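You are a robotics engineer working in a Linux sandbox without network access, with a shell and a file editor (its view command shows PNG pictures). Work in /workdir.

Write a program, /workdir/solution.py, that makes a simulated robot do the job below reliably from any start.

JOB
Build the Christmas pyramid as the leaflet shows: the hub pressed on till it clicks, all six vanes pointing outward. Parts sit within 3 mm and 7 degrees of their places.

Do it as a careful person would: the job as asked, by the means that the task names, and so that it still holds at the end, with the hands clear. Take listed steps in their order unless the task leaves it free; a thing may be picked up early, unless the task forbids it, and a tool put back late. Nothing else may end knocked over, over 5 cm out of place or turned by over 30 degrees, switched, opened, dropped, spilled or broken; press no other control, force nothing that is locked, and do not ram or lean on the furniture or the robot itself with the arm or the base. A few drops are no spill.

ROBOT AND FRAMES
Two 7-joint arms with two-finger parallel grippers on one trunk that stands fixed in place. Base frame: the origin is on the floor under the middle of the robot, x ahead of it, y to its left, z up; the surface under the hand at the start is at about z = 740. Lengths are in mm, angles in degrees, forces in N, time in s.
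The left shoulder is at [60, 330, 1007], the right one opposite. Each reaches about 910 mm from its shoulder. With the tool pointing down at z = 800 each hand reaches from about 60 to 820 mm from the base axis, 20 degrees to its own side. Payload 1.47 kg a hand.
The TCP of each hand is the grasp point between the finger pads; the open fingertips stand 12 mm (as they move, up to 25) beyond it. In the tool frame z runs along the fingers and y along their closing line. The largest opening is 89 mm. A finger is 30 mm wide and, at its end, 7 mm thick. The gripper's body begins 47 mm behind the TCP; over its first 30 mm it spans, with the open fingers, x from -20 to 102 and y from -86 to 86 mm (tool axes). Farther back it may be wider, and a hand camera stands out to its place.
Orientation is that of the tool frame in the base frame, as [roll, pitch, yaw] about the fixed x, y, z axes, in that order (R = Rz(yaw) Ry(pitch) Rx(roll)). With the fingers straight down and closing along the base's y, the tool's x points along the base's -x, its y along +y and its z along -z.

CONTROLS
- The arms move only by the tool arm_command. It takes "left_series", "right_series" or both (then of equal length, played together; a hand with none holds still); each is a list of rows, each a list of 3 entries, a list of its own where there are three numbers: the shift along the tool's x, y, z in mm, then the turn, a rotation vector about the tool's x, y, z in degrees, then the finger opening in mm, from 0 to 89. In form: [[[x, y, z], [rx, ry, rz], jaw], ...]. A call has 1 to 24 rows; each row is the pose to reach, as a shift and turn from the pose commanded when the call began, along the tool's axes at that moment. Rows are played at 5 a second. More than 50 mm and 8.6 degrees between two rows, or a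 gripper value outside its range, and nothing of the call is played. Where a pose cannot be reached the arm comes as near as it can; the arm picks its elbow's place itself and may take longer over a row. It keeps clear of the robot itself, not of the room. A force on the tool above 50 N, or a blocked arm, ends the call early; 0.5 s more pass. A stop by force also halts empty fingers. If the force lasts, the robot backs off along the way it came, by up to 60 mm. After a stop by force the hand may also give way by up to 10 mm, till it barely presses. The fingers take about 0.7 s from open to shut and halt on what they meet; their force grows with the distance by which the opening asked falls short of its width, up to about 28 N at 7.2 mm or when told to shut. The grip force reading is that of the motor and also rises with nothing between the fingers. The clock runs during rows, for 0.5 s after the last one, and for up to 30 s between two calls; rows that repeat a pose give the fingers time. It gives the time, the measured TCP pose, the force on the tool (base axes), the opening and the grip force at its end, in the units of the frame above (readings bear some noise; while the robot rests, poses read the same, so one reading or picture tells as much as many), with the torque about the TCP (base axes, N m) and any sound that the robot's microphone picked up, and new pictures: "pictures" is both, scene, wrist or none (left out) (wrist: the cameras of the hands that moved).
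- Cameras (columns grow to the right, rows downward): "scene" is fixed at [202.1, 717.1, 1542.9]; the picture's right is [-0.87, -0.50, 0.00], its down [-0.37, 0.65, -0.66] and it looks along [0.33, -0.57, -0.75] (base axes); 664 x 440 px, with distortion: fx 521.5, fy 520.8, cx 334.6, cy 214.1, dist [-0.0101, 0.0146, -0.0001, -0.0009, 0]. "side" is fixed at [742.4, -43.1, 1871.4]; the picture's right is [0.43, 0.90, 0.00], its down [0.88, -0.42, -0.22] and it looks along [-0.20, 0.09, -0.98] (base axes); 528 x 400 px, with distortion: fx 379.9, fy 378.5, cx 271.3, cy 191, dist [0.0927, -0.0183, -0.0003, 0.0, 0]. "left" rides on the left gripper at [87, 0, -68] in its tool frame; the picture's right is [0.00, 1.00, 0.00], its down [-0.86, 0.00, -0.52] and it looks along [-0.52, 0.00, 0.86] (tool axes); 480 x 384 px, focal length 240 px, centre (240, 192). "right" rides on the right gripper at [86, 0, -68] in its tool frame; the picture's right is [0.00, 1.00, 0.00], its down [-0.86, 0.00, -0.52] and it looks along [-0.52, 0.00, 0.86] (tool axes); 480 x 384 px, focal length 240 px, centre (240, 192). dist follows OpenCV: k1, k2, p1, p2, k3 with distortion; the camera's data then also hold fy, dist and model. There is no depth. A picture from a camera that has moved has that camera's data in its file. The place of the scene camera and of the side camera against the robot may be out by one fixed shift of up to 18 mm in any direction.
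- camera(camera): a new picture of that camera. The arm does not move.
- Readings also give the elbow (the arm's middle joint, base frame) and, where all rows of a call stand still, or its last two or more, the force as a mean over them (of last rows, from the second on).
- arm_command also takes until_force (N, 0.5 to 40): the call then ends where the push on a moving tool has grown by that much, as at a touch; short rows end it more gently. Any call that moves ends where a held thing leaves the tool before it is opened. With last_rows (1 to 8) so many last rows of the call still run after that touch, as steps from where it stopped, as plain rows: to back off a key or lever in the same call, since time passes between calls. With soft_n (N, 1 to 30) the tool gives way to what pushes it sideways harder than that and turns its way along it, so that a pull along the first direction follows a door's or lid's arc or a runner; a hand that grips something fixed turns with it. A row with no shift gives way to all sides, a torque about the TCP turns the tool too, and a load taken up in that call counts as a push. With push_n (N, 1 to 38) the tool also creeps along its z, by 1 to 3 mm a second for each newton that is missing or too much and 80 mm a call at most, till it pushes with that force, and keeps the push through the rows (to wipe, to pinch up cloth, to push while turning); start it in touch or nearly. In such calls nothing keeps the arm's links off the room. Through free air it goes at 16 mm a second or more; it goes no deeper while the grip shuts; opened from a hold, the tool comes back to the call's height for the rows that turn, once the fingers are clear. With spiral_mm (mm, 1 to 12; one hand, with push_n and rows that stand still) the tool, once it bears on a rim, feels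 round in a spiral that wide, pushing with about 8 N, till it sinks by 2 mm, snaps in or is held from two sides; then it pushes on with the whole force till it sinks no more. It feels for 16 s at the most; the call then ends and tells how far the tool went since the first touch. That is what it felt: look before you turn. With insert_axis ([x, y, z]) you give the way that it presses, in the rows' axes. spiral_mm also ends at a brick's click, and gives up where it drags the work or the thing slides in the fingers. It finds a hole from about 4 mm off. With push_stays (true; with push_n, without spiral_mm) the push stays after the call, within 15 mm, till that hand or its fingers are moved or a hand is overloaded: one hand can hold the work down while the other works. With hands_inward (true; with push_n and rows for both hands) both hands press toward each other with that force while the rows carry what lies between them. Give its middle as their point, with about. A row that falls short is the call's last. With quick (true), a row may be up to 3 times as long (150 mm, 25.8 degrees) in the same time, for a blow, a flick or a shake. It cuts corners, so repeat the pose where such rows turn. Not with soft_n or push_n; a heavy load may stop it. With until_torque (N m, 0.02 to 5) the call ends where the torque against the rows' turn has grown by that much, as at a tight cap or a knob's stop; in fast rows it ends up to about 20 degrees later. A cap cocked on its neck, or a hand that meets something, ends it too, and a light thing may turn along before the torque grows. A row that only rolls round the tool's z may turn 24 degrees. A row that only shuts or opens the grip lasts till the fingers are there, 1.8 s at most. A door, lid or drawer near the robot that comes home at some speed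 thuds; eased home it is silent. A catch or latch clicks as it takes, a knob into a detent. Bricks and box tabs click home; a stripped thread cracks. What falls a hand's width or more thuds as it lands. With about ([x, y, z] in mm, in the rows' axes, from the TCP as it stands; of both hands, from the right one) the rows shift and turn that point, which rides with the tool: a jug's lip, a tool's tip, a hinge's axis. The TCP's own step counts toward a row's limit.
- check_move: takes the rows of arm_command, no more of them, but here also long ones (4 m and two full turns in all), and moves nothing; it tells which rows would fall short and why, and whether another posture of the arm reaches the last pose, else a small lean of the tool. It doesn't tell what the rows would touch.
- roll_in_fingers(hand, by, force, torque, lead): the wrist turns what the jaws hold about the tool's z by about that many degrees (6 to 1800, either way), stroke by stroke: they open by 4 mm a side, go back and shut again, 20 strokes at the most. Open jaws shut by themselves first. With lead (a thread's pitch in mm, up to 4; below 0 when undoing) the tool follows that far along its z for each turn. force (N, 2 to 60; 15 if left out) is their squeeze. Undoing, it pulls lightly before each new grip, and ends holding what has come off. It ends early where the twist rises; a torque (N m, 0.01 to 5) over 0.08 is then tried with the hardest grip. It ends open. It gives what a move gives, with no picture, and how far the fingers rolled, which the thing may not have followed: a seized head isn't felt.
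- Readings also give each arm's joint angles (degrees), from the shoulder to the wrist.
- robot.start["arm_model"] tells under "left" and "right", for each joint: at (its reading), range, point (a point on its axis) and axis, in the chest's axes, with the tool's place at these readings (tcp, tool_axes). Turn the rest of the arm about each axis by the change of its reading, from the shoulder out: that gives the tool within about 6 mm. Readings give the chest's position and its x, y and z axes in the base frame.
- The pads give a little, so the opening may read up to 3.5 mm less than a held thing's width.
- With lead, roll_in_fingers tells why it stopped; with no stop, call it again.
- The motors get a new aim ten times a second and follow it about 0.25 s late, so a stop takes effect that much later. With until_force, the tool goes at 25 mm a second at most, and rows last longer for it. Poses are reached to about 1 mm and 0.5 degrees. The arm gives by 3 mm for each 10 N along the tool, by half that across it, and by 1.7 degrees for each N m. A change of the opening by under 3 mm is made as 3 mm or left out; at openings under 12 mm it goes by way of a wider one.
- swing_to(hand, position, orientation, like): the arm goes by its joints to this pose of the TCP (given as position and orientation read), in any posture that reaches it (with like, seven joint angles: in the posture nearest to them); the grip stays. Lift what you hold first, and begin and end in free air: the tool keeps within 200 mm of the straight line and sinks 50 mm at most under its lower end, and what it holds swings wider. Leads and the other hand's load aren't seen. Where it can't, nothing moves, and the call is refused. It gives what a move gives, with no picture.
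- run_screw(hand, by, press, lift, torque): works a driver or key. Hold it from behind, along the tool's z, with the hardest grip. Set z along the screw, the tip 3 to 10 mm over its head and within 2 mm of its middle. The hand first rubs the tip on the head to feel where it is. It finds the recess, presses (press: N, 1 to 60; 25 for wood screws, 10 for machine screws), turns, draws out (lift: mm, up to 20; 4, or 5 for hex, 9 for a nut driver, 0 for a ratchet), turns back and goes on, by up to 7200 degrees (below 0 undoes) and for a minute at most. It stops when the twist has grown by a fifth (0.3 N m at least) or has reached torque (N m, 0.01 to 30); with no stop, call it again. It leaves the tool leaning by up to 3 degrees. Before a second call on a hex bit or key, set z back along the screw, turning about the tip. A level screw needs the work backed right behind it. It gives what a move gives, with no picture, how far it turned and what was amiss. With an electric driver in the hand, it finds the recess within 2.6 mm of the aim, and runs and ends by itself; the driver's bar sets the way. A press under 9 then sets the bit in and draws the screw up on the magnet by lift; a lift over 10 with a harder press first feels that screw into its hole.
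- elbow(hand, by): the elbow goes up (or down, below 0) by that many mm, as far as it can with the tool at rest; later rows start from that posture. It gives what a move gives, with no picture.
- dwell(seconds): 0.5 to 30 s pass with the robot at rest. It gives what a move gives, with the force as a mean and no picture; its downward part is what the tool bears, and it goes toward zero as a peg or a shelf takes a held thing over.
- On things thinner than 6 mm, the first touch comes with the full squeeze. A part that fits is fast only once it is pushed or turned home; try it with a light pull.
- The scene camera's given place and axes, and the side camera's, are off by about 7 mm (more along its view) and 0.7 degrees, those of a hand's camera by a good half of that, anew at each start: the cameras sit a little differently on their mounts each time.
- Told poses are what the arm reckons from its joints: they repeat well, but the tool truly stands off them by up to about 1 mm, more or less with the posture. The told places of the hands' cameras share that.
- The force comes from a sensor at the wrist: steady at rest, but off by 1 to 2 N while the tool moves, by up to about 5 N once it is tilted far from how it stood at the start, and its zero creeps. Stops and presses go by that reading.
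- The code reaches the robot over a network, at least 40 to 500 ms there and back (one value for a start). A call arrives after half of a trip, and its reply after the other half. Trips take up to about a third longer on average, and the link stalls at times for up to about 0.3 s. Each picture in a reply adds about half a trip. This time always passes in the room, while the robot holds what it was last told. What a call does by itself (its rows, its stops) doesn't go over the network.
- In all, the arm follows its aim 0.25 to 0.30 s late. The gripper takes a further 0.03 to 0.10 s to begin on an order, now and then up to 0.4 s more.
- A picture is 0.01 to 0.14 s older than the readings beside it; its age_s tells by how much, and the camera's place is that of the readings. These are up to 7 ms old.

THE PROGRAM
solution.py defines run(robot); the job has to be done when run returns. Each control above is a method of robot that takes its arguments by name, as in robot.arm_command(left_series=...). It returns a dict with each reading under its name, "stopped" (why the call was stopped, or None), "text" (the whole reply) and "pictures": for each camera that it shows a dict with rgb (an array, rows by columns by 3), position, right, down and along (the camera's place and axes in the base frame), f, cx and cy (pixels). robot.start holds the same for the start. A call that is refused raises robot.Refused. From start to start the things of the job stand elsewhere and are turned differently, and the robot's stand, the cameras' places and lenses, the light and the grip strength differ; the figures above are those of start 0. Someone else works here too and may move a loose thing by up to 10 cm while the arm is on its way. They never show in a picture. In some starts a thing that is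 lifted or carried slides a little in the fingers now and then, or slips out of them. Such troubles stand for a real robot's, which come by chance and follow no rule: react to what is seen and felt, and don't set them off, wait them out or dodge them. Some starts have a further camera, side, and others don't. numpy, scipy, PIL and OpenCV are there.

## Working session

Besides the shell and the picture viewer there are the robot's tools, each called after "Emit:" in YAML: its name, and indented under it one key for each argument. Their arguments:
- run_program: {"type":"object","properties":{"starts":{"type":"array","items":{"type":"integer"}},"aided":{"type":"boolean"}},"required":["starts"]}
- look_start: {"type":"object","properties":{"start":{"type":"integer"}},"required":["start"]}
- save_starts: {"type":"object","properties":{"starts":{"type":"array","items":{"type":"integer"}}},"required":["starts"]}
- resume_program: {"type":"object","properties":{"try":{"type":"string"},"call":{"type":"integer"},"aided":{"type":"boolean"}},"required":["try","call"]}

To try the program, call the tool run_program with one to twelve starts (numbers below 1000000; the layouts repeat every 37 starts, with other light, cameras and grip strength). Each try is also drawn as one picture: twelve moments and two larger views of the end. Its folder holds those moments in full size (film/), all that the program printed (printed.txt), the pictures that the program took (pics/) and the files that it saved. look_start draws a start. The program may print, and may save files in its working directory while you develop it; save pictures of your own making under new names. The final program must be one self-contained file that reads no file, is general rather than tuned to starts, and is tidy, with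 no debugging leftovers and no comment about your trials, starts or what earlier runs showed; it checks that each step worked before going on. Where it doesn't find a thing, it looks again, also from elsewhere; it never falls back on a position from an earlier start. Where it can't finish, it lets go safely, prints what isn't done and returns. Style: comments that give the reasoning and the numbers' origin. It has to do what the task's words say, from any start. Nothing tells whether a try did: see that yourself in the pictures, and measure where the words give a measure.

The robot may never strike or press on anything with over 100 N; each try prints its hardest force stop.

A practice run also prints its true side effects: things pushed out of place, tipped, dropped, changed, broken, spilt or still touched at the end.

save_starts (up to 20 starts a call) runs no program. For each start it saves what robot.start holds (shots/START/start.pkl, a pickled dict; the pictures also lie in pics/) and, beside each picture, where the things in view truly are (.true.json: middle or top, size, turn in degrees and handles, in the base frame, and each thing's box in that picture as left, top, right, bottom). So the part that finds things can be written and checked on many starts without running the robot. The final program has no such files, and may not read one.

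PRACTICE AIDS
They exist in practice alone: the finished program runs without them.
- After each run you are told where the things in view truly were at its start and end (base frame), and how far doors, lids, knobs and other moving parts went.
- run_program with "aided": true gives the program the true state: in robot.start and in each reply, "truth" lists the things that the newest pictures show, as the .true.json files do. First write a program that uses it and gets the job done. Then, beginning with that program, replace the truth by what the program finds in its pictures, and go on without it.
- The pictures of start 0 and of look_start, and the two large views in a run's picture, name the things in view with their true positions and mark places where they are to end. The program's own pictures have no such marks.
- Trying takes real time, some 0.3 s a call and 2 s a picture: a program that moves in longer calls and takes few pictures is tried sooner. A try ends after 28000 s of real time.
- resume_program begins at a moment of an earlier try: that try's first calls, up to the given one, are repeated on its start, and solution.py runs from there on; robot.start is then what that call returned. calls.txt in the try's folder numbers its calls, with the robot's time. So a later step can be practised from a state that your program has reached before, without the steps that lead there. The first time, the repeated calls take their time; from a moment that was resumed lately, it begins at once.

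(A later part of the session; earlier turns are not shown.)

```bash
cd /workdir && cat src/p6_stock.py
```

```text
# ---------------------------------------------------------------------------------------------
# Knowing where everything is
# ---------------------------------------------------------------------------------------------

ORDER = ('spindle', 'fir', 'post', 'bar', 'candle', 'hub', 'vane')  # the leaflet's steps 2 to 8
TABLE_DEPTH = 690.0  # from the wall to the near edge, as measured; only used to aim the cameras


class Seat:
    """A place for a part on its host, and how far the part sinks into it (`depth`)."""

    def __init__(self, kind, host, place, depth, yaw=0.0):
        self.kind, self.host, self.depth = kind, host, depth
        self.on_host = pose(place) @ turn(yaw * Z)


# The yaws are those of the leaflet's view from above.
SEATS = [Seat('spindle', 'base', (0, 0, BASE_TOP - 18), 18, yaw=30),
         *(Seat('fir', 'spindle', FIR_CIRCLE * heading(a) + (PLATTER_TOP - 10) * Z, 10) for a in (0, 120, 240)),
         *(Seat('post', 'base', (x, 0, BASE_TOP - 17), 17) for x in (POST_X, -POST_X)),
         Seat('bar', 'base', (0, 0, BASE_TOP + 120.5), 47.5),
         *(Seat('candle', 'base', (*cup, 26), 14) for cup in CUPS),
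         Seat('hub', 'spindle', (0, 0, 176.3), 9.7, yaw=30),
         *(Seat('vane', 'hub', SLOT_CIRCLE * heading(a) + (HUB_TOP - 12) * Z, 12, yaw=a) for a in range(0, 360, 60))]


def yaw_between(a, b):
    """How far the second pose is turned about the first one's z."""
    local = inv(a) @ b
    return np.degrees(np.arctan2(local[1, 0] - local[0, 1], local[0, 0] + local[1, 1]))


def turned_like(kind, goal, at):
    """The goal, turned about its axis as near to a pose as the part's likeness allows."""
    yaw, period = yaw_between(goal, at), PERIOD[kind]
    return goal @ turn((period * round(yaw / period) if period else yaw) * Z)


def coloured(kind, at, views, things=()):
    return cover(kind, at[None, :3, :3], at[None, :3, 3], views, [evidence(view, MAIN_COLOUR[kind], things) for view in views])[0]


def square_round(point, half):
    return point[:2] + [[-half], [half]]


def beyond(shift, play):
    return unit(shift) * max(norm(shift) - play, 0)


def within(point, bounds):
    return ((point[:2] > bounds[0]) & (point[:2] < bounds[1])).all()


def eyes_round(target, distances, elevations, step=20):
    return np.array([target + distance * (np.cos(up) * heading(a) + np.sin(up) * Z)
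                     for distance in distances for up in np.radians(elevations) for a in range(0, 360, step)])


def off_square(eyes, target, other_eye):
    """Rates eyes by how nearly they look at the target from the same side as another, or from across."""
    return sum(1.5 * (unit((eyes - target) * axes) @ unit((other_eye - target) * axes)) ** 2 for axes in (1, X + Y))


class Stock(Mover):
    """The list of things, and how they are built onto each other."""

    def __init__(self, robot):
        super().__init__(robot)
        self.last_seen = None  # where a thing was that has gone, or is in doubt

    def all_of(self, kind):
        return [thing for thing in self.things if thing.kind == kind]

    def built(self, kind):
        return [thing for thing in self.all_of(kind) if thing.seat or kind in SLABS]

    def loose(self, kind):
        return [thing for thing in self.all_of(kind) if not thing.seat]

    def missing(self, kind):
        return (1 if kind in SLABS else sum(seat.kind == kind for seat in SEATS)) - len(self.all_of(kind))

    def host(self, seat):
        return next(iter(self.built(seat.host)), None)

    def seat_pose(self, seat):
        return self.host(seat).at @ seat.on_host

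    def free_seats(self, kind):
        return [seat for seat in SEATS if seat.kind == kind and self.host(seat)
                and not any(thing.seat is seat for thing in self.things)]

    def undone(self):
        return [kind for kind in ORDER if sum(part.fast for part in self.built(kind)) < sum(seat.kind == kind for seat in SEATS)]

    def due(self):
        return next(iter(self.undone()), None)

    def riders(self, host):
        """All that is built onto a thing, and onto that in turn."""
        first = [thing for thing in self.things if thing.seat and self.host(thing.seat) is host]
        return first + [thing for rider in first for thing in self.riders(rider)]

    def pinned(self, thing):
        """Whether a later part holds a built one in its place."""
        return bool(thing.seat and self.built({'spindle': 'bar', 'post': 'bar', 'bar': 'hub'}.get(thing.kind)))

    def sits(self, kind, at, seat):
        """Whether a part is in a seat. A hub that is not pressed home yet rests higher."""
        local = inv(self.seat_pose(seat)) @ at
        off = apply(local, seat.depth * Z) - seat.depth * Z
        yaw = yaw_between(turned_like(kind, np.eye(4), local), local) if kind in ('bar', 'vane') else 0
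        return norm(off[:2]) < 4 and abs(off[2]) < 3 + seat.depth * (kind == 'hub') and np.hypot(angle(local[:3, 2], Z), yaw) < 7

    def install(self, part, seat):
        """Notes a part as built in. Some stand flat on their shoulders, and the bar holds the spindle upright."""
        part.seat = seat
        part.square = part.kind in ('post', 'bar', 'hub') and part.tilt < 1.5
        self.update(part, part.at)
        for spindle in self.built('spindle') if part.kind == 'bar' else ():
            spindle.square = True
            self.update(spindle, spindle.at)

    def carry(self, thing, at):
        move = at @ inv(thing.at)
        for moved in (thing, *self.riders(thing)):
            moved.at = squared(move @ moved.at)

    def update(self, thing, at):
        """Takes a new pose for a thing, as far as its place allows it; what is built onto it goes along."""
        if thing.kind in SLABS:
            # A height that is off by more than noise is the arm's own error, which its next moves will share.
            at = pose(np.clip(beyond((at[2, 3] - TABLE) * Z, 1.0), -5, 5)) @ flat_on_table(at)
        elif thing.square:
            at = upright(at, thing.shape.middle)
        if thing.kind == 'spindle' and self.pinned(thing):
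            # The bar's hole leaves the rod 0.7 mm of play, and both stand on the base.
            bar = self.built('bar')[0]
            off = (bar.at - at - bar.seat.on_host + thing.seat.on_host)[:3, 3]
            at = pose(beyond(off * (X + Y), 0.6) + beyond(off * Z, 1.0)) @ at
        if thing.kind == 'hub' and thing.seat:
            spindle = self.host(thing.seat)
            self.carry(spindle, spindle.at @ turn(yaw_between(thing.at, at) * Z))
        self.carry(thing, at)

    def forget(self, thing):
        gone = [thing, *self.riders(thing)]
        self.things = [other for other in self.things if other not in gone]
        self.last_seen = thing.middle

    @staticmethod
    def body_of(thing, doubt=1.0):
        """The thing as a body to measure, as free to move as its place lets it be."""
        yaw = 8 if PERIOD.get(thing.kind) else 0.1
        if thing.kind in SLABS:
            return Body(thing.shape, thing.at, doubt * np.array((4, 4, 1.5, 0.15, 0.15, 3)))
        if thing.seat:
            tilt = 0.25 if thing.square else 2
            return Body(thing.shape, thing.at, doubt * np.array((2.5, 2.5, 2, tilt, tilt, yaw)), pose(5 * Z))
        tilt = 1 if thing.tilt < 3 else 4
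        return Body(thing.shape, thing.at, (3, 3, 3, tilt, tilt, yaw))


class Watcher(Stock):
    """Keeps the list of things true to what the cameras show."""

    def __init__(self, robot):
        super().__init__(robot)
        self.table, self.finger_views, self.searches = None, {}, 0
        self.doubted = []  # built things that a search has been made for since the last part went in

    def calibrate(self):
        """Finds each hand camera's true place from the outlines of its own fingers at three openings."""
        views = []
        for opening in (25, 55, OPEN):
            rows = [[[0, 0, 0], [0, 0, 0], opening]] * 2
            reply = self.robot.arm_command(left_series=rows, right_series=rows, pictures='none')
            for arm in self.arms:
                arm.read(reply)
            for arm in self.arms:
                picture, width = self.robot.camera(camera=arm.side)['pictures'][arm.side], round(arm.width, 1)
                views.append(self.view_of(arm, picture))
                self.finger_views[View(picture, np.eye(4), arm.mount, [(links(width), np.eye(4))], arm.cloth)] = pads(width)
        self.fit_mounts([], [], WIDE)
        return views[-2:]

    def fit_mounts(self, views, things, reaches):
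        """The fingers fix a camera's place well but its aim less so; large things seen from all round fix that."""
        fingers = Body(pads(OPEN), np.eye(4), np.full(6, 0.001))
        fingers.shape_in = self.finger_views.get
        bodies = [Body(thing.shape, thing.at, (5, 5, 0.5, 0.1, 0.1, 2)) for thing in things]
        for body in bodies:
            body.shape_in = dict.fromkeys(views, body.shape).get
        fit([*self.finger_views, *views], [fingers, *bodies], reaches=reaches,
            slack=[0.001] * len(self.finger_views) + [0.3] * len(views), mounts=[arm.mount for arm in self.arms])
        for thing, body in zip(things, bodies):
            self.update(thing, body.at)

    def look_or_clear(self, arm, *where, **wishes):
        """As look_from; if the other arm is in the way, it goes home first."""
        view = self.look_from(arm, *where, **wishes)
        if view is None and self.park(self.other(arm)):
            view = self.look_from(arm, *where, **wishes)
        return view

    def survey(self, shift=0.0):
        """Pictures of the whole table from 380 mm over it, each arm taking its own side.

        The gripper is held on a different side for each, which shows up errors in the camera's aim.
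        """
        views, wall, middle = [], self.table[1, 0], self.table[:, 1].mean()
        for arm in self.arms:
            out = np.sign(arm.chain.shoulder[1]) * Y
            if not arm.held:
                self.preset(arm, OPEN)
            for before, aside, hand_side in ((420, 110, -out), (610, 120, -X), (610, 370, -X), (400, 380, out)):
                target = np.array([wall - before + 40 + shift, middle, TABLE]) + (aside + shift) * out
                eyes = [target + (-back, 0, up) for up in (380, 440) for back in (40, 120, 200)]
                views.append(self.look_or_clear(arm, eyes, target, (0, 1, 2, 1.5, 2.5, 3.5), hand_side=1.5 * hand_side))
        return [view for view in views if view]

    def look_round(self, target, count, distances, elevations, sights=None):
        """Pictures of a place from sides that differ, each by whichever free hand has the better view."""
        views, eyes = [], eyes_round(target, distances, elevations, 30)
        free = [arm for arm in self.arms if not arm.held]
        for _ in range(count):
            costs = norm(eyes - target) / 150 + sum(off_square(eyes, target, view.eye) for view in views[-1:])
            for view in views:
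                costs = costs + 4 * ramp(unit(eyes - target) @ unit(view.eye - target), 0.3, 1)
            arm = min(free, key=lambda arm: next(self.viewpoints(arm, eyes, target, costs, sights), (np.inf,))[0])
            self.preset(arm, OPEN)
            views += filter(None, [self.look_or_clear(arm, eyes, target, costs, sights=sights)])
        return views

    def fly_high(self):
        """While a thing may be anywhere, the hands stay over the tallest: the spindle, or the pyramid."""
        tops = [apply(thing.at, thing.shape.points)[:, 2].max() for thing in self.things if thing.seat]
        self.keep_over = max([TABLE + 195, *tops])

    def sought(self):
        return any(self.missing(kind) for kind in (*ORDER, 'base'))

    def first_look(self):
        self.fly_high()
        views = self.calibrate()
        self.table = find_table(views)
        if self.table is None:
            raise Mishap('the table is not to be seen')
        self.wall = self.table[1, 0] - 150  # the leaflet's upper edge is some 100 mm from the wall
        views += self.survey()
        self.table = find_table(views)
        self.find_slabs(views)
        self.fit_mounts(views, [thing for thing in self.things if thing.kind != 'leaflet'], (6, 4, 3, 2, 2))
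        self.find_missing(views, self.table)
        if self.sought() and not any(thing.creeps for thing in self.things):
            self.search()

    def search(self):
        """Looks for what is amiss: round where it was last seen, over the whole table, and into the pyramid.

        Each search takes other viewpoints than the one before.
        """
        log('search', [k for k in SHAPES if k != 'cup' and self.missing(k)], self.last_seen)
        spot, shift = self.last_seen, (0, 40, -40, 80, -80)[self.searches % 5]
        self.searches += 1
        self.fly_high()
        if spot is not None:
            spot = np.r_[spot[:2] + shift / 2, TABLE + 30]
            self.take_stock(self.look_round(spot, 4, (330, 400, 470), (50, 65, 80)), square_round(spot, 200))
        if spot is None or self.sought():
            self.take_stock(self.survey(shift or 20), self.table)
        self.keep_over = None
        for base in self.all_of('base') if self.sought() else ():
            views = self.look_round(base.middle + (70 + shift / 2) * Z, 4, (280, 350), (25, 40, 55))
            self.take_stock(views, square_round(base.middle, 170), top=TABLE + 250)
        self.last_seen = None
        log(' found; missing', [k for k in SHAPES if k != 'cup' and self.missing(k)])

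    def take_stock(self, views, bounds, top=TABLE + 60):
        bounds = np.clip(bounds, *self.table)
        self.refind_base(views)
        self.refind_rotor(views)
        self.review(views, bounds)
        self.find_missing(views, bounds, top)

    def refind_base(self, views):
        """Measures the base again. If it has been moved, all that is built on it has gone along."""
        for base in self.all_of('base'):
            def fitted(at):
                return fit(views, [self.body_of(Thing('base', at))], screens_of(others), COARSE, slack=0.5, spacing=6)[0]

            others = [thing for thing in self.things if thing not in (base, *self.riders(base))]
            body = fitted(base.at)
            found = merit(body) < 0.6 and body.length > 400 and find_slab('base', views, others, self.table)
            if found:
                body = max(body, fitted(turned_like('base', found.at, base.at)), key=merit)
            log('  refind base %.2f %.0f' % (merit(body), body.length), np.round(apart(base.at, body.at), 1))
            if merit(body) > 0.45 and body.length > 400:
                self.update(base, body.at)

    def refind_rotor(self, views):
        """The rotor turns at a touch, and without the bar it tips by 3 degrees.

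        How the hub is turned against the platter is not known for sure, so each is fitted with its own riders.
        """
        crown = [part for hub in self.built('hub') for part in (hub, *self.riders(hub))]
        if crown:
            self.refit(crown, views)
        poses = [part.at for part in crown]
        for spindle in self.built('spindle'):
            self.refit([spindle, *self.built('fir')], views)
        for part, at in zip(crown, poses):
            part.at = at

    def refit(self, parts, views):
        """Fits a part that can turn and its riders as a whole."""
        def fitted(at):
            body = self.body_of(top, 1.5)
            body.shape, body.at, body.guess = whole, at, at
            return fit(views, [body], screens, COARSE, slack=1.0, spacing=5)[0]

        def worth(body):
            """Of poses that look alike, the one nearest to the old is believed."""
            return merit(body) - 0.1 * ramp(apart(body.at, top.at)[1], 0, 15) - apart(body.at, top.at)[1] / 3000

        top, screens = parts[0], screens_of(self.things, *parts)
        whole = Shape([(apply(inv(top.at), corners), colour) for part in parts
                       for corners, colour in zip(part.pieces(), part.shape.colours)], top.shape.holes)
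        best = first = fitted(top.at)
        if merit(best) < 0.72 and best.length > 150:
            tips = [turn(3.3 * heading(a), top.at[:3, 3]) @ upright(top.at, 0 * Z) for a in range(0, 360, 60)]
            best = max([best, *map(fitted, [] if top.square else tips)], key=worth)
            half = 180 if len(parts) > 1 else PERIOD[top.kind] // 2
            best = max([best, *(fitted(best.at @ turn(yaw * Z)) for yaw in range(-half, half, 12))], key=worth)
        log('  rotor %s %.2f -> %.2f' % (top.kind, merit(first), merit(best)), '%.0f' % best.length, np.round(apart(top.at, best.at), 1))
        if merit(best) > 0.5 and best.length > 150:
            self.update(top, best.at)

    def find_slabs(self, views):
        for kind in ('leaflet', 'base', 'dark board', 'light board'):
            found = self.missing(kind) and find_slab(kind, views, self.things, self.table)
            if found:
                self.things.append(found)
        if not self.missing('leaflet'):
            self.wall = self.table[1, 0] - 10

    def find_seated(self, views):
        """Finds parts that are in their seats already."""
        for kind in ORDER:
            for seat in self.free_seats(kind):
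                at = self.seat_pose(seat)
                near = best_views(views, apply(at, SHAPES[kind].middle), 4)
                if near and self.missing(kind):
                    body = best_fit(kind, [at], near, screens_of(self.things))
                    if self.shows(kind, body, near, self.things) and self.sits(kind, body.at, seat):
                        self.things.append(Thing(kind, body.at, near))
                        self.install(self.things[-1], seat)

    @staticmethod
    def shows(kind, body, views, others, least=0.5):
        """Whether the body's outline lies on edges, and its colour within them where no other thing is."""
        return merit(body) > least and coloured(kind, body.at, views, others) > -0.1

    def gone(self, thing, views):
        """Whether the views show the thing's place, and there neither its colour nor its outline."""
        near, others = best_views(views, thing.middle, 3), [other for other in self.things if other is not thing]
        if not near or (thing.kind not in SLABS and coloured(thing.kind, thing.at, near, others) > -0.3):
            return False
        body = fit(near, [self.body_of(thing)], screens_of(others), (6, 4, 2), slack=0.5, spacing=6)[0]
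        if body.support < 0.6: log('  review', thing.kind, 'support %.2f length %.0f' % (body.support, body.length))
        return body.support < 0.35 and body.length > (400 if thing.kind in SLABS else 40)

    def review(self, views, bounds, sure=True):
        """Finds the things within bounds that are gone, and forgets them.

        Views that are not `sure` only cast doubt on the pyramid, which a search then clears up.
        """
        held = [arm.held for arm in self.arms]
        for thing in [thing for thing in self.things if sure or thing not in self.doubted]:
            if (thing in self.things and thing not in held and thing.kind != 'leaflet' and not self.pinned(thing) and not thing.creeps
                    and within(thing.middle, bounds) and self.gone(thing, views)):
                if thing.kind == 'base' or (thing.seat and not sure):
                    self.last_seen = thing.middle
                    self.doubted.append(thing)
                    return
                self.forget(thing)

    def find_missing(self, views, bounds, top=TABLE + 60):
        self.find_slabs(views)
        self.find_seated(views)
        for kind in MAIN_COLOUR:
            if kind == 'post':
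                self.find_posts_on_board(views)
            if self.missing(kind):
                self.things += find_parts(kind, self.missing(kind), views, self.things, bounds, top)
            if kind == 'spindle':
                self.find_creeping(views, bounds)
            if kind == 'post':
                self.find_post_lying_on_board(views)
        for part in [part for kind in ORDER for part in self.loose(kind) if not any(part is arm.held for arm in self.arms)]:
            for seat in self.free_seats(part.kind):
                if self.sits(part.kind, part.at, seat):
                    self.install(part, seat)

    def find_creeping(self, views, bounds):
        """Pictures of a creeping spindle do not agree, so it is sought in each alone, the newest first."""
        for view in views[::-1]:
            if self.missing('spindle'):
                self.things += [found for found in find_parts('spindle', 1, [view], self.things, bounds, TABLE + 45) if found.creeps]

    def find_posts_on_board(self, views):
        """Posts have the light board's colour, so they are sought by their edges at its holes."""
        found = []
        for board, way, hole in itertools.product(self.all_of('light board') if self.missing('post') else (), (1, -1), POST_HOLES):
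            at = board.at @ pose((*np.multiply(way, hole), BOARD_TOP - POST_HOLE_DEPTH))
            near = best_views(views, apply(at, SHAPES['post'].middle), 5)
            if near:
                body = fit(near, [Body(SHAPES['post'], at, (1.5, 1.5, 1, 0.7, 0.7, 0.1))], screens_of(self.things), (4, 3, 2), 0.4, 3)[0]
                found.append((merit(body), Thing('post', body.at, near)))
        for worth, post in sorted(found, key=lambda pair: -pair[0]):
            TRACE.append(('post', worth))
            if worth > 0.5 and self.missing('post') and all(norm(post.middle - other.middle) > 20 for other in self.all_of('post')):
                self.things.append(post)


    def find_post_lying_on_board(self, views):
        for board in self.all_of('light board'):
            near, others = best_views(views, board.middle, 5), [thing for thing in self.things if thing is not board]
            if self.missing('post') and len(near) > 1:
                guesses = between_shadows(near, others, square_round(board.middle, 170), TABLE + BOARD_TOP + 10.5)
                body = best_fit('post', guesses, near, screens_of(self.things))
                log('  post lying on the board? %.2f' % merit(body))
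                if merit(body) > 0.55 and plausible('post', body.at, self.things):
                    self.things.append(Thing('post', body.at, near))
```

```bash
cd /workdir && sed -n 1,330p src/p7_plan.py
```

```text
# ---------------------------------------------------------------------------------------------
# Choosing a grasp that works at both ends
# ---------------------------------------------------------------------------------------------

BACK = 50.0  # the open fingers start this far from a grasp, and end this far from a seat
HOVER = 8.0  # height of a part's foot over the mouth of its hole while both are measured
STAND_OFF = 130.0  # from there the two hands approach each other in a straight line
HANDOVER_COST = 1.5
LEAST_GAP = 1.3  # between a finger and anything that it is not to touch


class Grip:
    """A way to pinch a part: across its `width` along `closing`, with the pads over `patch`.

    The patch's points lie in the middle plane. Pads that cover `enough` of them hold firmly.
    The fingers come with `play` mm to spare.
    """

    def __init__(self, kind, closing, width, patch, enough, cost=0.0, play=12.0, leans=range(-90, 91, 15)):
        self.kind, self.closing, self.width = kind, closing, width
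        self.patch, self.enough, self.cost = patch, enough, cost
        self.round = kind not in ('bar', 'vane')
        self.coarse = not 5 < width < 15  # a candle and a vane's stem have to be met to the millimetre
        self.opening, self.release = width + play, max(width + 8, 12.5)  # under 12 mm the jaws overshoot
        self.leans = range(-180, 180, 10) if kind == 'vane' else leans
        self.yaws = range(0, PERIOD[kind], 15) if self.round and PERIOD[kind] else (0,)


def along_axis(low, high):
    return np.outer(np.arange(low + 0.5, high), Z)


def lattice(*spans, step=1.0):
    return box(*(np.arange(low + step / 2, high, step) if high > low else (low,) for low, high in spans))


def blade_patch(along=(5, 76), across=(-15, 15)):
    points = lattice(along, across, (0, 0), step=3.0)
    return apply(BLADE, points[np.abs(points[:, 1]) < 5.3 + points[:, 0] * 0.165])


GRIPS = [Grip('spindle', Y, 15.8, along_axis(90, 117), 22),
         Grip('fir', Y, 20.6, along_axis(25, 33), 8),
         Grip('fir', Y, 22.8, along_axis(10, 18), 8, cost=0.5),
         Grip('post', Y, 21.0, along_axis(124, 138), 14),
         Grip('post', Y, 17.8, along_axis(45, 110), 25, cost=0.3),
         Grip('bar', Y, 28.0, lattice((-20, 20), (0, 0), (0, 16), step=2.0), 85),
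         Grip('candle', Y, 13.8, along_axis(20, 63), 20),
         Grip('hub', Y, 63.8, along_axis(0, HUB_TOP), 14),
         *(Grip('vane', way * Y, 5.8, lattice((-4.4, 4.4), (0, 0), (13, 48)), 70) for way in (1, -1)),
         *(Grip('vane', way * X, 8.8, lattice((0, 0), (-2.9, 2.9), (13, 48)), 55) for way in (1, -1)),
         *(Grip('vane', way * BLADE[:3, 2], 2.4, blade_patch(), 28, cost=0.3) for way in (1, -1))]
# A lying vane's blade stands up at 55 degrees. Fingers that cannot get square to it may take its
# upper edge at a slant; the light vane then rolls into line as they shut.
EDGE_GRIPS = [Grip('vane', way * BLADE[:3, 2], 2.4, blade_patch((40, 76), across), 20, play=22)
              for way in (1, -1) for across in ((3, 15), (-15, -3))]
# A bar that has fallen on its edge is taken by its faces, near an end, which leaves its middle to the other hand.
PICK_GRIPS = GRIPS + [Grip('bar', way * Z, 16.0, lattice((42, 76), (-14, 14), (8, 8), step=2.0), 85, cost=0.5) for way in (1, -1)]
# Handles on what is built: a cup to drag the base by, and the knob that the fingers straddle to press the hub.
CUP = Grip('cup', Y, 19.6, along_axis(28, 40), 7)
KNOB = Grip('hub', Y, 14.6, along_axis(HUB_TOP, 40), 10, leans=range(-30, 31, 10))


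def off_finger(points, x, tip, half_x, length, rounding):
    """Distances of points from a finger's face (below 0 on it), for finger places (x, tip) in rows."""
    dx = np.abs(points[:, 0] - x[:, None]) - half_x + rounding
    dz = np.abs(points[:, 2] - tip[:, None] + length / 2) - length / 2 + rounding
    return np.hypot(np.maximum(dx, 0), np.maximum(dz, 0)) + np.minimum(np.maximum(dx, dz), 0) - rounding


@lru_cache(maxsize=None)
def pad_places(grip, lean):
    """Tool poses in the part's frame that pinch it from one direction, and their costs, the best first."""
    down = np.cross(grip.closing, np.cross(grip.closing, Z if abs(grip.closing @ Z) < 1 else Y))
    tool = frame(grip.patch.mean(0), grip.closing, apply(turn(lean * grip.closing), down))
    patch, skin = apply(inv(tool), grip.patch), apply(inv(tool), SHAPES[grip.kind].skin)
    (x0, _, z0), (x1, _, z1) = patch.min(0), patch.max(0)
    x, _, tip = lattice((x0 - 12, x1 + 12), (0, 0), (z0 + 3, z1 + 20), step=1.0 + grip.coarse).T
    # Round things squirt out of the pads' edge, so they count only from some way in.
    inside = -off_finger(patch, x, tip - 1.4, 14.6, 37, 2.4)
    covered = ramp(inside, 2, 6) if grip.round else ramp(inside, -0.5, 1.5)
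    hold = np.minimum(covered.sum(1) / grip.enough, 1)
    x, tip, covered, hold = (values[hold > 0.35] for values in (x, tip, covered, hold))
    wider = skin[(np.abs(skin[:, 1]) > grip.width / 2 + 0.4) & (np.abs(skin[:, 1]) < grip.opening / 2 + 8)]
    clear = off_finger(wider, x, tip, 16.2, 60, 4.5).min(1, initial=ROOMY)
    centre = covered @ patch / covered.sum(1, keepdims=True)
    # A push on the part's foot twists it out of the pads the more, the farther they are off its axis.
    lever = norm(apply(tool, centre)[:, :2])
    cost = (grip.cost + 4 * (1 - hold) ** 2 + 1.2 * ramp(clear, 4.5, LEAST_GAP) + 0.015 * lever
            + 0.015 * np.hypot(centre[:, 0] - x, tip - centre[:, 2] - 11))
    order = [k for k in np.argsort(cost) if clear[k] > LEAST_GAP]
    tools = np.tile(tool, (len(order), 1, 1))
    tools[:, :3, 3] = apply(tool, np.c_[x, 0 * x, tip - fingertip(grip.width)][order])
    return tools, cost[order]


@lru_cache(maxsize=None)
def finger_corners(opening):
    corners = pads(opening).points
    return corners[ConvexHull(corners).vertices]


@lru_cache(maxsize=None)
def spins(kind):
    """The turns about its axis that leave a part the same."""
    return np.array([turn(yaw * Z) for yaw in range(0, 360, PERIOD[kind] or 15)])


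def unlike_grasps(grip, lean, at=None, obstacles=None):
    """Yields a few grasps from one direction, with their costs; the fingers clear what the part lies on."""
    grasps, costs = pad_places(grip, lean)
    left = np.ones(len(grasps), bool)
    if obstacles:
        tools = at @ grasps
        corners = finger_corners(round(grip.opening)) @ tools[:, :3, :3].transpose(0, 2, 1) + tools[:, None, :3, 3]
        left = corners[..., 2].min(1) > TABLE + LEAST_GAP
        left[left] = obstacles.flat_gaps(corners[left]).min(1) > LEAST_GAP
    for spacing in (3, 4, 5, 6, 8, 10, 12, 12):
        if left.any():
            k = left.argmax()
            left &= norm(grasps[:, :3, 3] - grasps[k, :3, 3]) > spacing
            yield grasps[k], costs[k]


def hands_gap(tool, opening, other, other_opening, detail=half_hand):
    """The gap between two grippers; with `pads` for the detail, between their fingers only."""
    shape = detail(round(opening))
    local = shape.near(inv(other) @ tool, coarse_skin(detail(round(other_opening))), 10, mirrored=True)[0]
    return shape.gaps(local).min(initial=10)


@lru_cache(maxsize=None)
def coarse_skin(shape):
    return np.vstack(both_sides([shape.points, shape.skin[::5]])).T.copy()


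class End:
    """One end of a carry: the part's pose and the tool's, in a seat or else where it is picked up."""

    def __init__(self, at, seat, tool, joints, cost):
        self.at, self.seat, self.tool, self.joints, self.cost = at, seat, tool, joints, cost
        self.rise = 45.0 + (seat.depth if seat else 5)  # from there up the part may be swung
        self.way_out = -tool[:3, 2]  # of the open fingers
        self.postures, self.hopeless = None, False

    @property
    def ready(self):
        return pose(BACK * self.way_out) @ self.tool

    @property
    def top(self):
        return pose(self.rise * Z) @ self.tool


def reach(arm, spots, grasps):
    """For each (pose, seat) spot and its grasp, the end that the arm makes of it, or None."""
    tools = np.array([at for at, _ in spots]) @ grasps
    down = np.flatnonzero(tools[:, 2, 2] < [0.3 if seat else -0.15 for _, seat in spots])
    ends = [None] * len(spots)
    for k, joints, cost in zip(down, *arm.chain.solve(tools[down], arm.joints, effort=0.3)):
        at, seat = spots[k]
        if np.isfinite(cost):
            if seat:
                # The hand's own camera should have the part's foot in its picture, and near.
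                foot = apply(inv(tools[k] @ arm.mount.at), at[:3, 3])
                cost += 1.2 * ramp(abs(np.degrees(np.arctan2(foot[1], foot[2])) + 3), 28, 38) + norm(foot) / 400
                # Seen end on, a part shows little of how it is held.
                cost += ramp(angle((tools[k] @ arm.mount.at)[:3, 3] - at[:3, 3], Z), 25, 10)
            ends[k] = End(at, seat, tools[k], joints, cost + 0.5 * (1 + tools[k, 2, 2]))
    return ends


class Hold:
    """One arm's grasp of a part, and the best of the ends that it has in mind, worked out when asked for.

    Holds from the same direction share their `rough` ends, so a hopeless one is tried only once.
    """

    spare = 0.5  # a plan leaves this much more room in a seat, since no grasp comes out quite as planned
    roll = np.eye(4)  # how the part turns, in its own frame, while the fingers shut

    def __init__(self, arm, part, grip, lean, grasp, weakness, rough, obstacles):
        self.arm, self.part, self.grip, self.lean, self.grasp = arm, part, grip, lean, grasp
        self.weakness, self.rough, self.obstacles = weakness, rough, obstacles
        self.least = min((end.cost for end in rough), default=np.inf)

    @cached_property
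    def end(self):
        rough, best = [end for end in self.rough if not end.hopeless], None
        ends = reach(self.arm, [(end.at, end.seat) for end in rough], self.grasp) if rough else []
        for end, like in sorted(((end, like) for end, like in zip(ends, rough) if end), key=lambda pair: pair[0].cost):
            if best and best.cost < end.cost + 0.2:
                break
            end.cost += self.tightness(end)
            like.hopeless = end.hopeless
            if end.cost < (best.cost if best else np.inf):
                best = end
        return best

    @property
    def cost(self):
        return self.end.cost if self.end else np.inf

    def tightness(self, end):
        """The cost of the gaps on the ways into and out of an end; infinite if one is too small."""
        def gap(things, way, distances, opening):
            smallest = 8
            for distance in distances:
                if smallest > LEAST_GAP:
                    smallest = things.hand_gap(pose(way * distance) @ end.tool, opening, smallest)
            return smallest

        obstacles, grip, chain = self.obstacles, self.grip, self.arm.chain
        opening = grip.release if end.seat else grip.opening
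        spare = self.spare if end.seat else min(self.spare, 0)
        least = gap(obstacles, Z, (0,), opening) - spare
        end.hopeless = least < -9 or obstacles.ball_gaps(chain.balls(end.joints)[:, :-6]).min() < -12
        if least < LEAST_GAP or end.hopeless:
            return np.inf
        least = min(least if end.seat else ROOMY, gap(obstacles, Z, (4, 14, 28, end.rise), grip.width) - spare)
        if least < LEAST_GAP:
            return np.inf
        own = Obstacles([Thing(self.part.kind, end.at @ inv(self.roll))], np.inf, -np.inf)
        room = -np.inf
        for way in (end.way_out, unit(end.way_out + Z), Z):
            if room < min(least, 4):
                more = min(gap(obstacles, way, (4, 12, 25, BACK), opening), 3 * gap(own, way, (0, 10, 25), opening) - 2)
                if more > room + 0.5:
                    room, end.way_out = more, way
        least = min(least, room - min(spare, 0))
        if least > LEAST_GAP:
            end.postures = straight_postures(chain, [end.tool, end.ready, end.top], end.joints)
        if end.postures is None:
            return np.inf
        balls = chain.balls(end.postures)
        if obstacles.ball_gaps(balls[:, :-6]).min() < 0 or at_trunk(balls).any():
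            return np.inf
        buried = not end.seat and obstacles.load_gap(self.part, pose(18 * Z) @ end.at) < 1.5
        return 1.5 * ramp(least, 7, LEAST_GAP) + 2 * buried


class Taken(Hold):
    """The grasp that an arm has of its part, with the ends at (pose, seat) spots in mind."""

    spare = -0.7

    def __init__(self, arm, spots=(), obstacles=None):
        rough = list(filter(None, reach(arm, spots, inv(arm.in_hand)))) if spots else []
        super().__init__(arm, arm.held, arm.hold.grip, arm.hold.lean, inv(arm.in_hand), 0.0, rough, obstacles)
        if obstacles is None:
            self.least, self.end = 0.0, End(arm.held.at, None, arm.at, arm.joints, 0.0)


def first_possible(holds):
    return next((hold for hold in sorted(holds, key=lambda hold: hold.weakness + hold.least) if hold.end), None)


def straight_postures(chain, tools, like):
    """Postures for poses near one another, if they are so alike that rows lead from one to the next."""
    postures, costs = chain.solve(tools, like, effort=10)
    return postures if np.isfinite(costs).all() and np.abs(postures - postures[0]).max() < 38 else None


class Plan:
    """A hold that picks the part up and one that places it; they meet if they are of different arms."""

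    def __init__(self, cost, pick, place, meeting=None):
        self.cost, self.pick, self.place, self.meeting = cost, pick, place, meeting


class Meeting:
    """Where a part changes hands: the taker's grasp, and each arm's tool poses and postures, near and far."""

    def __init__(self, grasp, tools, postures):
        self.grasp, self.tools, self.postures = grasp, tools, postures


class Planner(Watcher):
    """Searches parts, grasps and arms for the carry that is firmest and has the most room."""

    def __init__(self, robot):
        super().__init__(robot)
        self.trying, self.failed = None, []  # the hold in use, and those with which this part has gone wrong
        self.early_pushes = 0

    def grudge(self, arm, grip, lean):
        """The extra cost of a way that has failed before, so that the next try is another."""
        return sum(0.7 for hold in self.failed if (hold.arm, hold.grip) == (arm, grip) and abs(wrap(hold.lean - lean)) < 25)

    @staticmethod
    def directions(part, arm, poses, seat, grips=GRIPS):
        """For each direction of grasp (grip, lean, yaw), the ends that the arm reaches among the poses."""
        keys = [(grip, lean, yaw) for grip in grips if grip.kind == part.kind for lean in grip.leans for yaw in grip.yaws
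                if len(pad_places(grip, lean)[0])]
        grasps = np.repeat([turn(yaw * Z) @ pad_places(grip, lean)[0][0] for grip, lean, yaw in keys], len(poses), 0)
        ends = reach(arm, [(at, seat) for at in poses] * len(keys), grasps)
        found = {key: list(filter(None, ends[k * len(poses):][:len(poses)])) for k, key in enumerate(keys)}
        return {key: rough for key, rough in found.items() if rough}

    def picks(self, part, obstacles=None, grips=PICK_GRIPS, roll=np.eye(4)):
        """All holds that may pick the part up."""
        at, obstacles, holds = part.at @ roll, (obstacles or self.obstacles(part)).around(part.middle), []
        for sunk in TABLE + np.array((0, BOARD_TOP, BASE_TOP)) - apply(part.at, part.shape.points)[:, 2].min():
            if 0 < sunk < 2.3 and part.tilt > 45:
                at = pose(sunk * Z) @ at  # it is measured as lower than what it lies on
        if not PERIOD[part.kind]:
            # A round part may be given any turn; with a level y, it can be pinched where it lies.
            at = frame(at[:3, 3], np.cross(at[:3, 2], Z if part.tilt > 3 else at[:3, 3] * (1, 1, 0)), at[:3, 2])
        for arm in self.arms:
            for (grip, lean, yaw), rough in self.directions(part, arm, at @ spins(part.kind), None, grips).items():
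                roomiest = max(rough, key=lambda end: apply(end.tool, finger_corners(round(grip.opening)))[:, 2].min())
                holds += [Hold(arm, part, grip, lean, turn(yaw * Z) @ grasp, weakness + self.grudge(arm, grip, lean), rough, obstacles)
                          for grasp, weakness in unlike_grasps(grip, lean, roomiest.at @ turn(yaw * Z), obstacles)]
        return holds

    def slanted_picks(self, part, obstacles=None):
        """The holds that take a lying vane by the upper edge of its blade."""
        holds = []
        for grip, degrees in itertools.product(EDGE_GRIPS if part.kind == 'vane' else (), range(-48, 49, 12)):
            edge = grip.patch.mean(0)
            if apply(part.at, edge)[2] > apply(part.at, (edge[0], 0, BLADE[2, 3]))[2]:
                roll = turn(degrees * X, edge)
                for hold in self.picks(part, obstacles, [grip], roll):
                    hold.roll, hold.weakness = roll, hold.weakness + abs(degrees) / 25
                    holds.append(hold)
        return holds

    def any_pick(self, parts, obstacles=None):
        """A hold that picks up one of the parts, wherever that is to go; or None."""
```

```bash
cd /workdir && sed -n 331,600p src/p7_plan.py
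```

```text
        return (first_possible(hold for part in parts for hold in self.picks(part, obstacles))
                or first_possible(hold for part in parts for hold in self.slanted_picks(part, obstacles)))

    def places(self, part, seat, arms):
        """All holds that may put such a part into the seat."""
        at = self.seat_pose(seat)
        obstacles = self.obstacles(part).around(at[:3, 3])
        return [Hold(arm, part, grip, lean, turn(yaw * Z) @ grasp, weakness + self.grudge(arm, grip, lean), rough, obstacles)
                for arm in arms for (grip, lean, yaw), rough in self.directions(part, arm, at @ spins(part.kind), seat).items()
                for grasp, weakness in unlike_grasps(grip, lean)]

    def direct_plan(self, picks, places):
        """The best plan in which one arm does it all."""
        def direction(hold):
            return hold.arm, hold.grip, hold.lean, round(azimuth(hold.grasp[:3, 1]))

        like, best, patience = {direction(place): place for place in places}, None, 0
        same = {(place.arm, place.grasp.tobytes()): place for place in places}
        pairs = [(pick, like[direction(pick)]) for pick in picks if direction(pick) in like]
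        for pick, other in sorted(pairs, key=lambda pair: pair[0].weakness + pair[0].least + pair[1].least):
            # The longer the search goes on after a first plan, the more a better one has to promise.
            most = best.cost - pick.weakness if best else np.inf
            if pick.least + other.least > most - 0.2 - 0.01 * patience:
                break
            place = same.setdefault((pick.arm, pick.grasp.tobytes()), Hold(
                pick.arm, pick.part, pick.grip, pick.lean, pick.grasp, pick.weakness, other.rough, other.obstacles))
            if pick.least + place.cost < most and pick.cost + place.cost < most:
                best = Plan(pick.weakness + pick.cost + place.cost, pick, place)
            patience += bool(best)
        return best

    def handover_plan(self, picks, places, most=np.inf):
        """The best plan that costs less than `most` in which one arm picks the part up and the other places it."""
        bounds = [np.array([hold.weakness + hold.least for hold in holds]) for holds in (picks, places)]
        lefts = [np.array([hold.arm.side == 'left' for hold in holds], bool) for holds in (picks, places)]
        costs = np.where(np.equal.outer(*lefts), np.inf, np.add.outer(*bounds) + HANDOVER_COST)
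        checked, tries = set(), 0
        while costs.size and costs.min() < most and tries < 4000:
            i, j = np.unravel_index(costs.argmin(), costs.shape)
            pick, place = picks[i], places[j]
            if pick not in checked:
                checked.add(pick)
                costs[i] += pick.cost - pick.least
            elif place not in checked:
                checked.add(place)
                costs[:, j] += place.cost - place.least
            else:
                meeting = self.meeting(pick, place)
                if meeting:
                    return Plan(costs[i, j], pick, place, meeting)
                costs[i, j], tries = np.inf, tries + 1
        return None

    def meeting(self, giver, taker):
        """Finds how the two hands fit on the part together, and where both arms can then be."""
        grasps = spins(giver.part.kind)[::1 if PERIOD[giver.part.kind] else 2] @ taker.grasp
        # Hands that point at each other are farthest apart.
        for grasp in sorted(grasps, key=lambda grasp: grasp[:3, 2] @ giver.grasp[:3, 2])[:7]:
            meeting = (self.hands_fit(giver.grasp, giver.grip, grasp, taker.grip, 3.2 + giver.spare)
                       and self.meeting_place(giver, taker, grasp))
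            if meeting:
                return meeting
        return None

    @staticmethod
    def hands_fit(giver, givers_grip, taker, takers_grip, least):
        """Whether the taker's open fingers can come in, and the giver's then go out, with a gap to spare."""
        return all(hands_gap(giver, givers_grip.width, taker @ pose(-back * Z), takers_grip.opening, detail) > least + 0.1 * back
                   and hands_gap(giver @ pose(-back * Z), givers_grip.release, taker, takers_grip.width, detail) > least + 0.1 * back
                   for detail, back in ((pads, 0), (half_hand, 0), (half_hand, 15), (half_hand, 40)))

    def meeting_place(self, giver, taker, grasp):
        """Over the table, and low, so that a part that is lost does not fall far."""
        axes = Rotation.random(600, random_state=0).as_matrix()
        axes = axes[((axes @ giver.grasp[:3, 2]) @ (0, np.sign(giver.arm.chain.shoulder[1]), 0) < 0.2)
                    & ((axes @ giver.grasp[:3, 2])[:, 2] < 0.1) & ((axes @ grasp[:3, 2])[:, 2] < 0.1)][:80]
        x = max(self.table[1, 0] - TABLE_DEPTH + 110, 450)
        poses = np.array([pose((x, y, z), a) for a in axes for y in (-130, 130) for z in (TABLE + 200, TABLE + 320)]).reshape(-1, 4, 4)
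        arms, grasps, obstacles = (giver.arm, taker.arm), (giver.grasp, grasp), self.obstacles(giver.part)
        solved = [arm.chain.solve(poses @ own, arm.joints, 0.3) for arm, own in zip(arms, grasps)]
        costs = solved[0][1] + solved[1][1] + (poses[:, 2, 3] - TABLE) / 300
        for k in np.argsort(costs)[:min(np.isfinite(costs).sum(), 40)]:
            tools = [poses[k] @ own @ np.array([np.eye(4), pose(-STAND_OFF * Z)]) for own in grasps]
            postures = [straight_postures(arm.chain, own, joints[k]) for arm, own, (joints, _) in zip(arms, tools, solved)]
            if any(own is None for own in postures):
                continue
            one, two = balls = [arm.chain.balls(own) for arm, own in zip(arms, postures)]
            apart_by = min(arm_gaps(one[:, :-6], two).min(), arm_gaps(two[:, :-6], one).min(),
                           arm_gaps(one[1:], two[:1])[0] - 5, arm_gaps(two[1:], one[:1])[0] - 5)
            if apart_by > ARMS_APART and all(obstacles.ball_gaps(own).min() > 15 and not at_trunk(own).any() for own in balls):
                return Meeting(grasp, tools, postures)
        return None

    def open_seats(self, kind):
        """The far seats come first, so that the hands need not reach over what they have built."""
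        return sorted(self.free_seats(kind), key=lambda seat: -self.seat_pose(seat)[0, 3])

    def plan(self, picks, kind):
        """The best plan for the first seat that one of the picks can fill, or None."""
        for seat in self.open_seats(kind) if picks else ():
            places = self.places(picks[0].part, seat, self.arms)
            direct = self.direct_plan(picks, places)
            plan = self.handover_plan(picks, places, direct.cost if direct else np.inf) or direct
            if plan:
                return plan
        return None

    def plan_from_hand(self, arm):
        """The same for a part that is in the fingers already."""
        part, taken = arm.held, Taken(arm)
        for seat in self.open_seats(part.kind):
            at = self.seat_pose(seat)
            direct = Taken(arm, [(spun, seat) for spun in at @ spins(part.kind)], self.obstacles().around(at[:3, 3]))
            if direct.cost > HANDOVER_COST + 1.5:
                plan = self.handover_plan([taken], self.places(part, seat, [self.other(arm)]), direct.cost)
                if plan:
                    return plan
            if direct.end:
                return Plan(direct.cost, taken, direct)
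        return None

    def in_due_time(self, part):
        """What will stand round a loose part when it is the last of its kind."""
        done, poses = ORDER[:ORDER.index(part.kind) + 1], {'base': self.built('base')[0].at}
        things = [thing for thing in self.things if thing.kind not in done]
        for seat in [seat for seat in SEATS if seat.kind in done]:
            poses[seat.kind] = poses[seat.host] @ seat.on_host
            things.append(Thing(seat.kind, poses[seat.kind]))
        return Obstacles(things, self.wall)

    def endangered(self):
        """Yields the loose parts that could not be gripped once the pyramid has grown beside them."""
        for part in [part for kind in ORDER[1:] for part in self.loose(kind) if not part.stays_free]:
            near = norm((part.middle - self.built('base')[0].middle)[:2]) < 260
            part.stays_free = not near or bool(self.any_pick([part], self.in_due_time(part)))
            if not part.stays_free:
                yield part

    def out_of_reach(self, part):
        """Whether no hold at all could put such a part into one of its seats."""
        return not all(first_possible(self.places(part, seat, self.arms)) for seat in self.open_seats(part.kind))

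    def better_stand(self, part, picks):
        """A hold of a cup, and a shift of the base by that cup that brings the part's seats within reach.

        If there are picks, one of them has to lead to a seat then.
        """
        base = self.built('base')[0]
        stood, rest = base.at, [thing for thing in self.things if thing is not base]
        cups = [Thing('cup', stood @ pose((*cup, 0))) for cup in CUPS]
        over_base = Obstacles(rest, self.wall, TABLE + BASE_TOP + 2.8)
        hold = first_possible(hold for cup in cups for hold in self.picks(cup, over_base, [CUP]))
        around = Obstacles([thing for thing in rest if not thing.seat], self.wall, -np.inf)
        for far, way in itertools.product((25, 35, 45, 65, 90) if hold else (), (180, 155, 205, 130, 230)):
            shifts = np.outer(np.linspace(0, far, 6), heading(way))
            gaps = [min(around.load_gap(base, pose(shift) @ stood), around.hand_gap(pose(shift) @ hold.end.tool, CUP.opening)) for shift in shifts]
            if min(gaps) < min(gaps[0] - 1, 4) or straight_postures(hold.arm.chain, [pose(shifts[-1]) @ hold.end.tool, hold.end.tool], hold.end.joints) is None:
                continue
            # The last 10 mm of the shift are to spare.
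            self.update(base, pose((far - 10) * heading(way)) @ stood)
            enough = not self.out_of_reach(part) and (not picks or self.plan(picks, part.kind))
            self.update(base, stood)
            if enough:
                return hold, shifts[-1]
        return None

    def strokes(self, part):
        """Shifts that would leave a part with more room, the most promising first. They differ from search to search."""
        others, random, found = self.obstacles(part), np.random.default_rng(self.searches), []
        least = min(others.load_gap(part, pose(4 * Z) @ part.at), 2) - 1
        for far, way in itertools.product((35, 60, 100), range(0, 360, 15)):
            shift = far * heading(way)
            there = part.middle + shift
            if (within(there, self.table + [[50], [-50]])
                    and all(others.load_gap(part, pose(share * shift + 4 * Z) @ part.at) > least for share in np.linspace(0, 1, 9))):
                room = min(others.tree.query(there + 8 * Z)[0], 70)
                found.append((0.2 * far - room + 0.1 * norm(there[:2] - (450, 0)) + random.uniform(0, 10), shift))
        return [shift for _, shift in sorted(found, key=lambda pair: pair[0])]

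    def pusher(self, part, shift):
        """An arm, two tool poses (behind the part, and before that) and postures to push the part with shut fingers."""
        way, across, points = unit(shift), np.cross(Z, unit(shift)), apply(part.at, part.shape.skin)
        floor = max(points[:, 2].min(), TABLE)
        points = points[points[:, 2] < floor + 16]
        tail, tools = points[points @ way < (points @ way).min() + 3].mean(0), []
        pointings = [-Z] + [np.sin(lean) * heading(a) - np.cos(lean) * Z for lean in np.radians((22, 45, 65)) for a in range(0, 360, 45)]
        for pointing, closing in itertools.product(pointings, (way, -way, across, -across)):
            tool = frame(0 * Z, closing, pointing)
            corners = apply(tool, finger_corners(0))
            tips = corners[corners[:, 2] < corners[:, 2].min() + 12]
            place = ((tail @ way - (tips @ way).max() - 5) * way + (tail - tips.mean(0)) @ across * across + (floor + 2.5 - tips[:, 2].min()) * Z)
            tools += [pose(place + aside * across) @ tool for aside in (0, 6, -6)]
        others, everything, tools = self.obstacles(part).around(tail), self.obstacles().around(tail), np.array(tools)
        solved = [(cost + 2 * tool[2, 2], arm, tool, joints) for arm in self.arms
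                  for tool, joints, cost in zip(tools, *arm.chain.solve(tools, arm.joints, 0.3)) if np.isfinite(cost)]
        for _, arm, tool, joints in sorted(solved, key=lambda entry: entry[0]):
            way_in = [tool @ pose(-back * Z) for back in (0, BACK, 8, 22)]
            onward = [pose(share * shift) @ tool for share in (0.2, 0.4, 0.6, 0.8, 1)] + [pose(shift) @ at for at in way_in[1:]]
            if all(everything.hand_gap(at, 0) > LEAST_GAP for at in way_in) and all(others.hand_gap(at, 0) > LEAST_GAP for at in onward):
                postures = straight_postures(arm.chain, way_in[:2] + onward[4:6], joints)
                if postures is not None and others.ball_gaps(arm.chain.balls(postures)[:, :-6]).min() > 0:
                    return arm, *way_in[:2], postures
        return None

    def push_plan(self, part):
        for shift in self.strokes(part)[:25]:
            pusher = self.pusher(part, shift)
            if pusher:
                return shift, *pusher
        return None

    def free_spots(self, obstacles, margin):
        """Yields places on the table that have room round them and a margin to its edges, the handiest first."""
        spots = level_grid(self.table + [[margin, 40 + margin], [-150, -40 - margin]], 30, TABLE + 25).reshape(-1, 3)
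        room = np.minimum(obstacles.tree.query(spots)[0], 90) * (obstacles.flat_gaps(spots) > 5)
        # Both arms reach best some 430 mm ahead, in the middle, and hardly beyond 800; the vanes will span 200 mm.
        worth = room / 30 - np.abs(spots[:, 1]) / 150 - np.abs(spots[:, 0] - 430) / 200 - 3 * ramp(spots[:, 0], 740, 840)
        worth -= sum(4 * ramp(norm(spots - base.middle), 230, 170) for base in self.all_of('base'))
        for _ in range(14):
            spot = spots[worth.argmax()]
            worth[norm(spots - spot) < 60] = -np.inf
            yield spot

    def lowerings(self, arm, tilts, margin):
        """Yields holds that put the held part on the table in one of the tilts, each with the part as it will lie."""
        part, obstacles = arm.held, self.obstacles()
        for spot, tilt in itertools.product(self.free_spots(obstacles, margin), tilts):
            points = apply(tilt, part.shape.points)
            rest = pose(-np.r_[points[:, :2].mean(0), points[:, 2].min()]) @ tilt
            poses = [pose((*spot[:2], TABLE)) @ turn(yaw * Z) @ rest for yaw in range(0, 360, 30)]
            poses = [spun for at in poses if obstacles.load_gap(part, pose(17 * Z) @ at) > 12 for spun in at @ spins(part.kind)]
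            # Where the fingers stand out under a lying part, it has to fall the last few millimetres.
            for height in (2, 7, 14) if tilt[2, 2] < 0.9 else (2,):
                hold = Taken(arm, [(pose(height * Z) @ at, None) for at in poses], obstacles.around(spot))
                if hold.end:
                    yield hold, Thing(part.kind, pose(-height * Z) @ hold.end.at)
                    break

    def resting_place(self, arm):
        """A hold that puts the held part down on free table, if possible where there is a plan for it."""
        kind, first = arm.held.kind, None
        margin = 70 if kind in ('vane', 'bar', 'hub') else 115  # the others may topple and roll
        for hold, laid in self.lowerings(arm, lying(kind) if kind == 'vane' else [np.eye(4), *lying(kind)], margin):
            if self.any_pick([laid], self.in_due_time(laid)) and (self.due() != kind or self.plan(self.picks(laid), kind)):
                return hold
            first = first or hold
        # As a last resort the fingers point downward, and the part topples as it is let go.
        hanging = [turn(lean * Y) @ turn(180 * X) @ arm.in_hand for lean in (0, 35, -35)]
        return first or next((hold for hold, _ in self.lowerings(arm, hanging, margin + 50)), None)
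```

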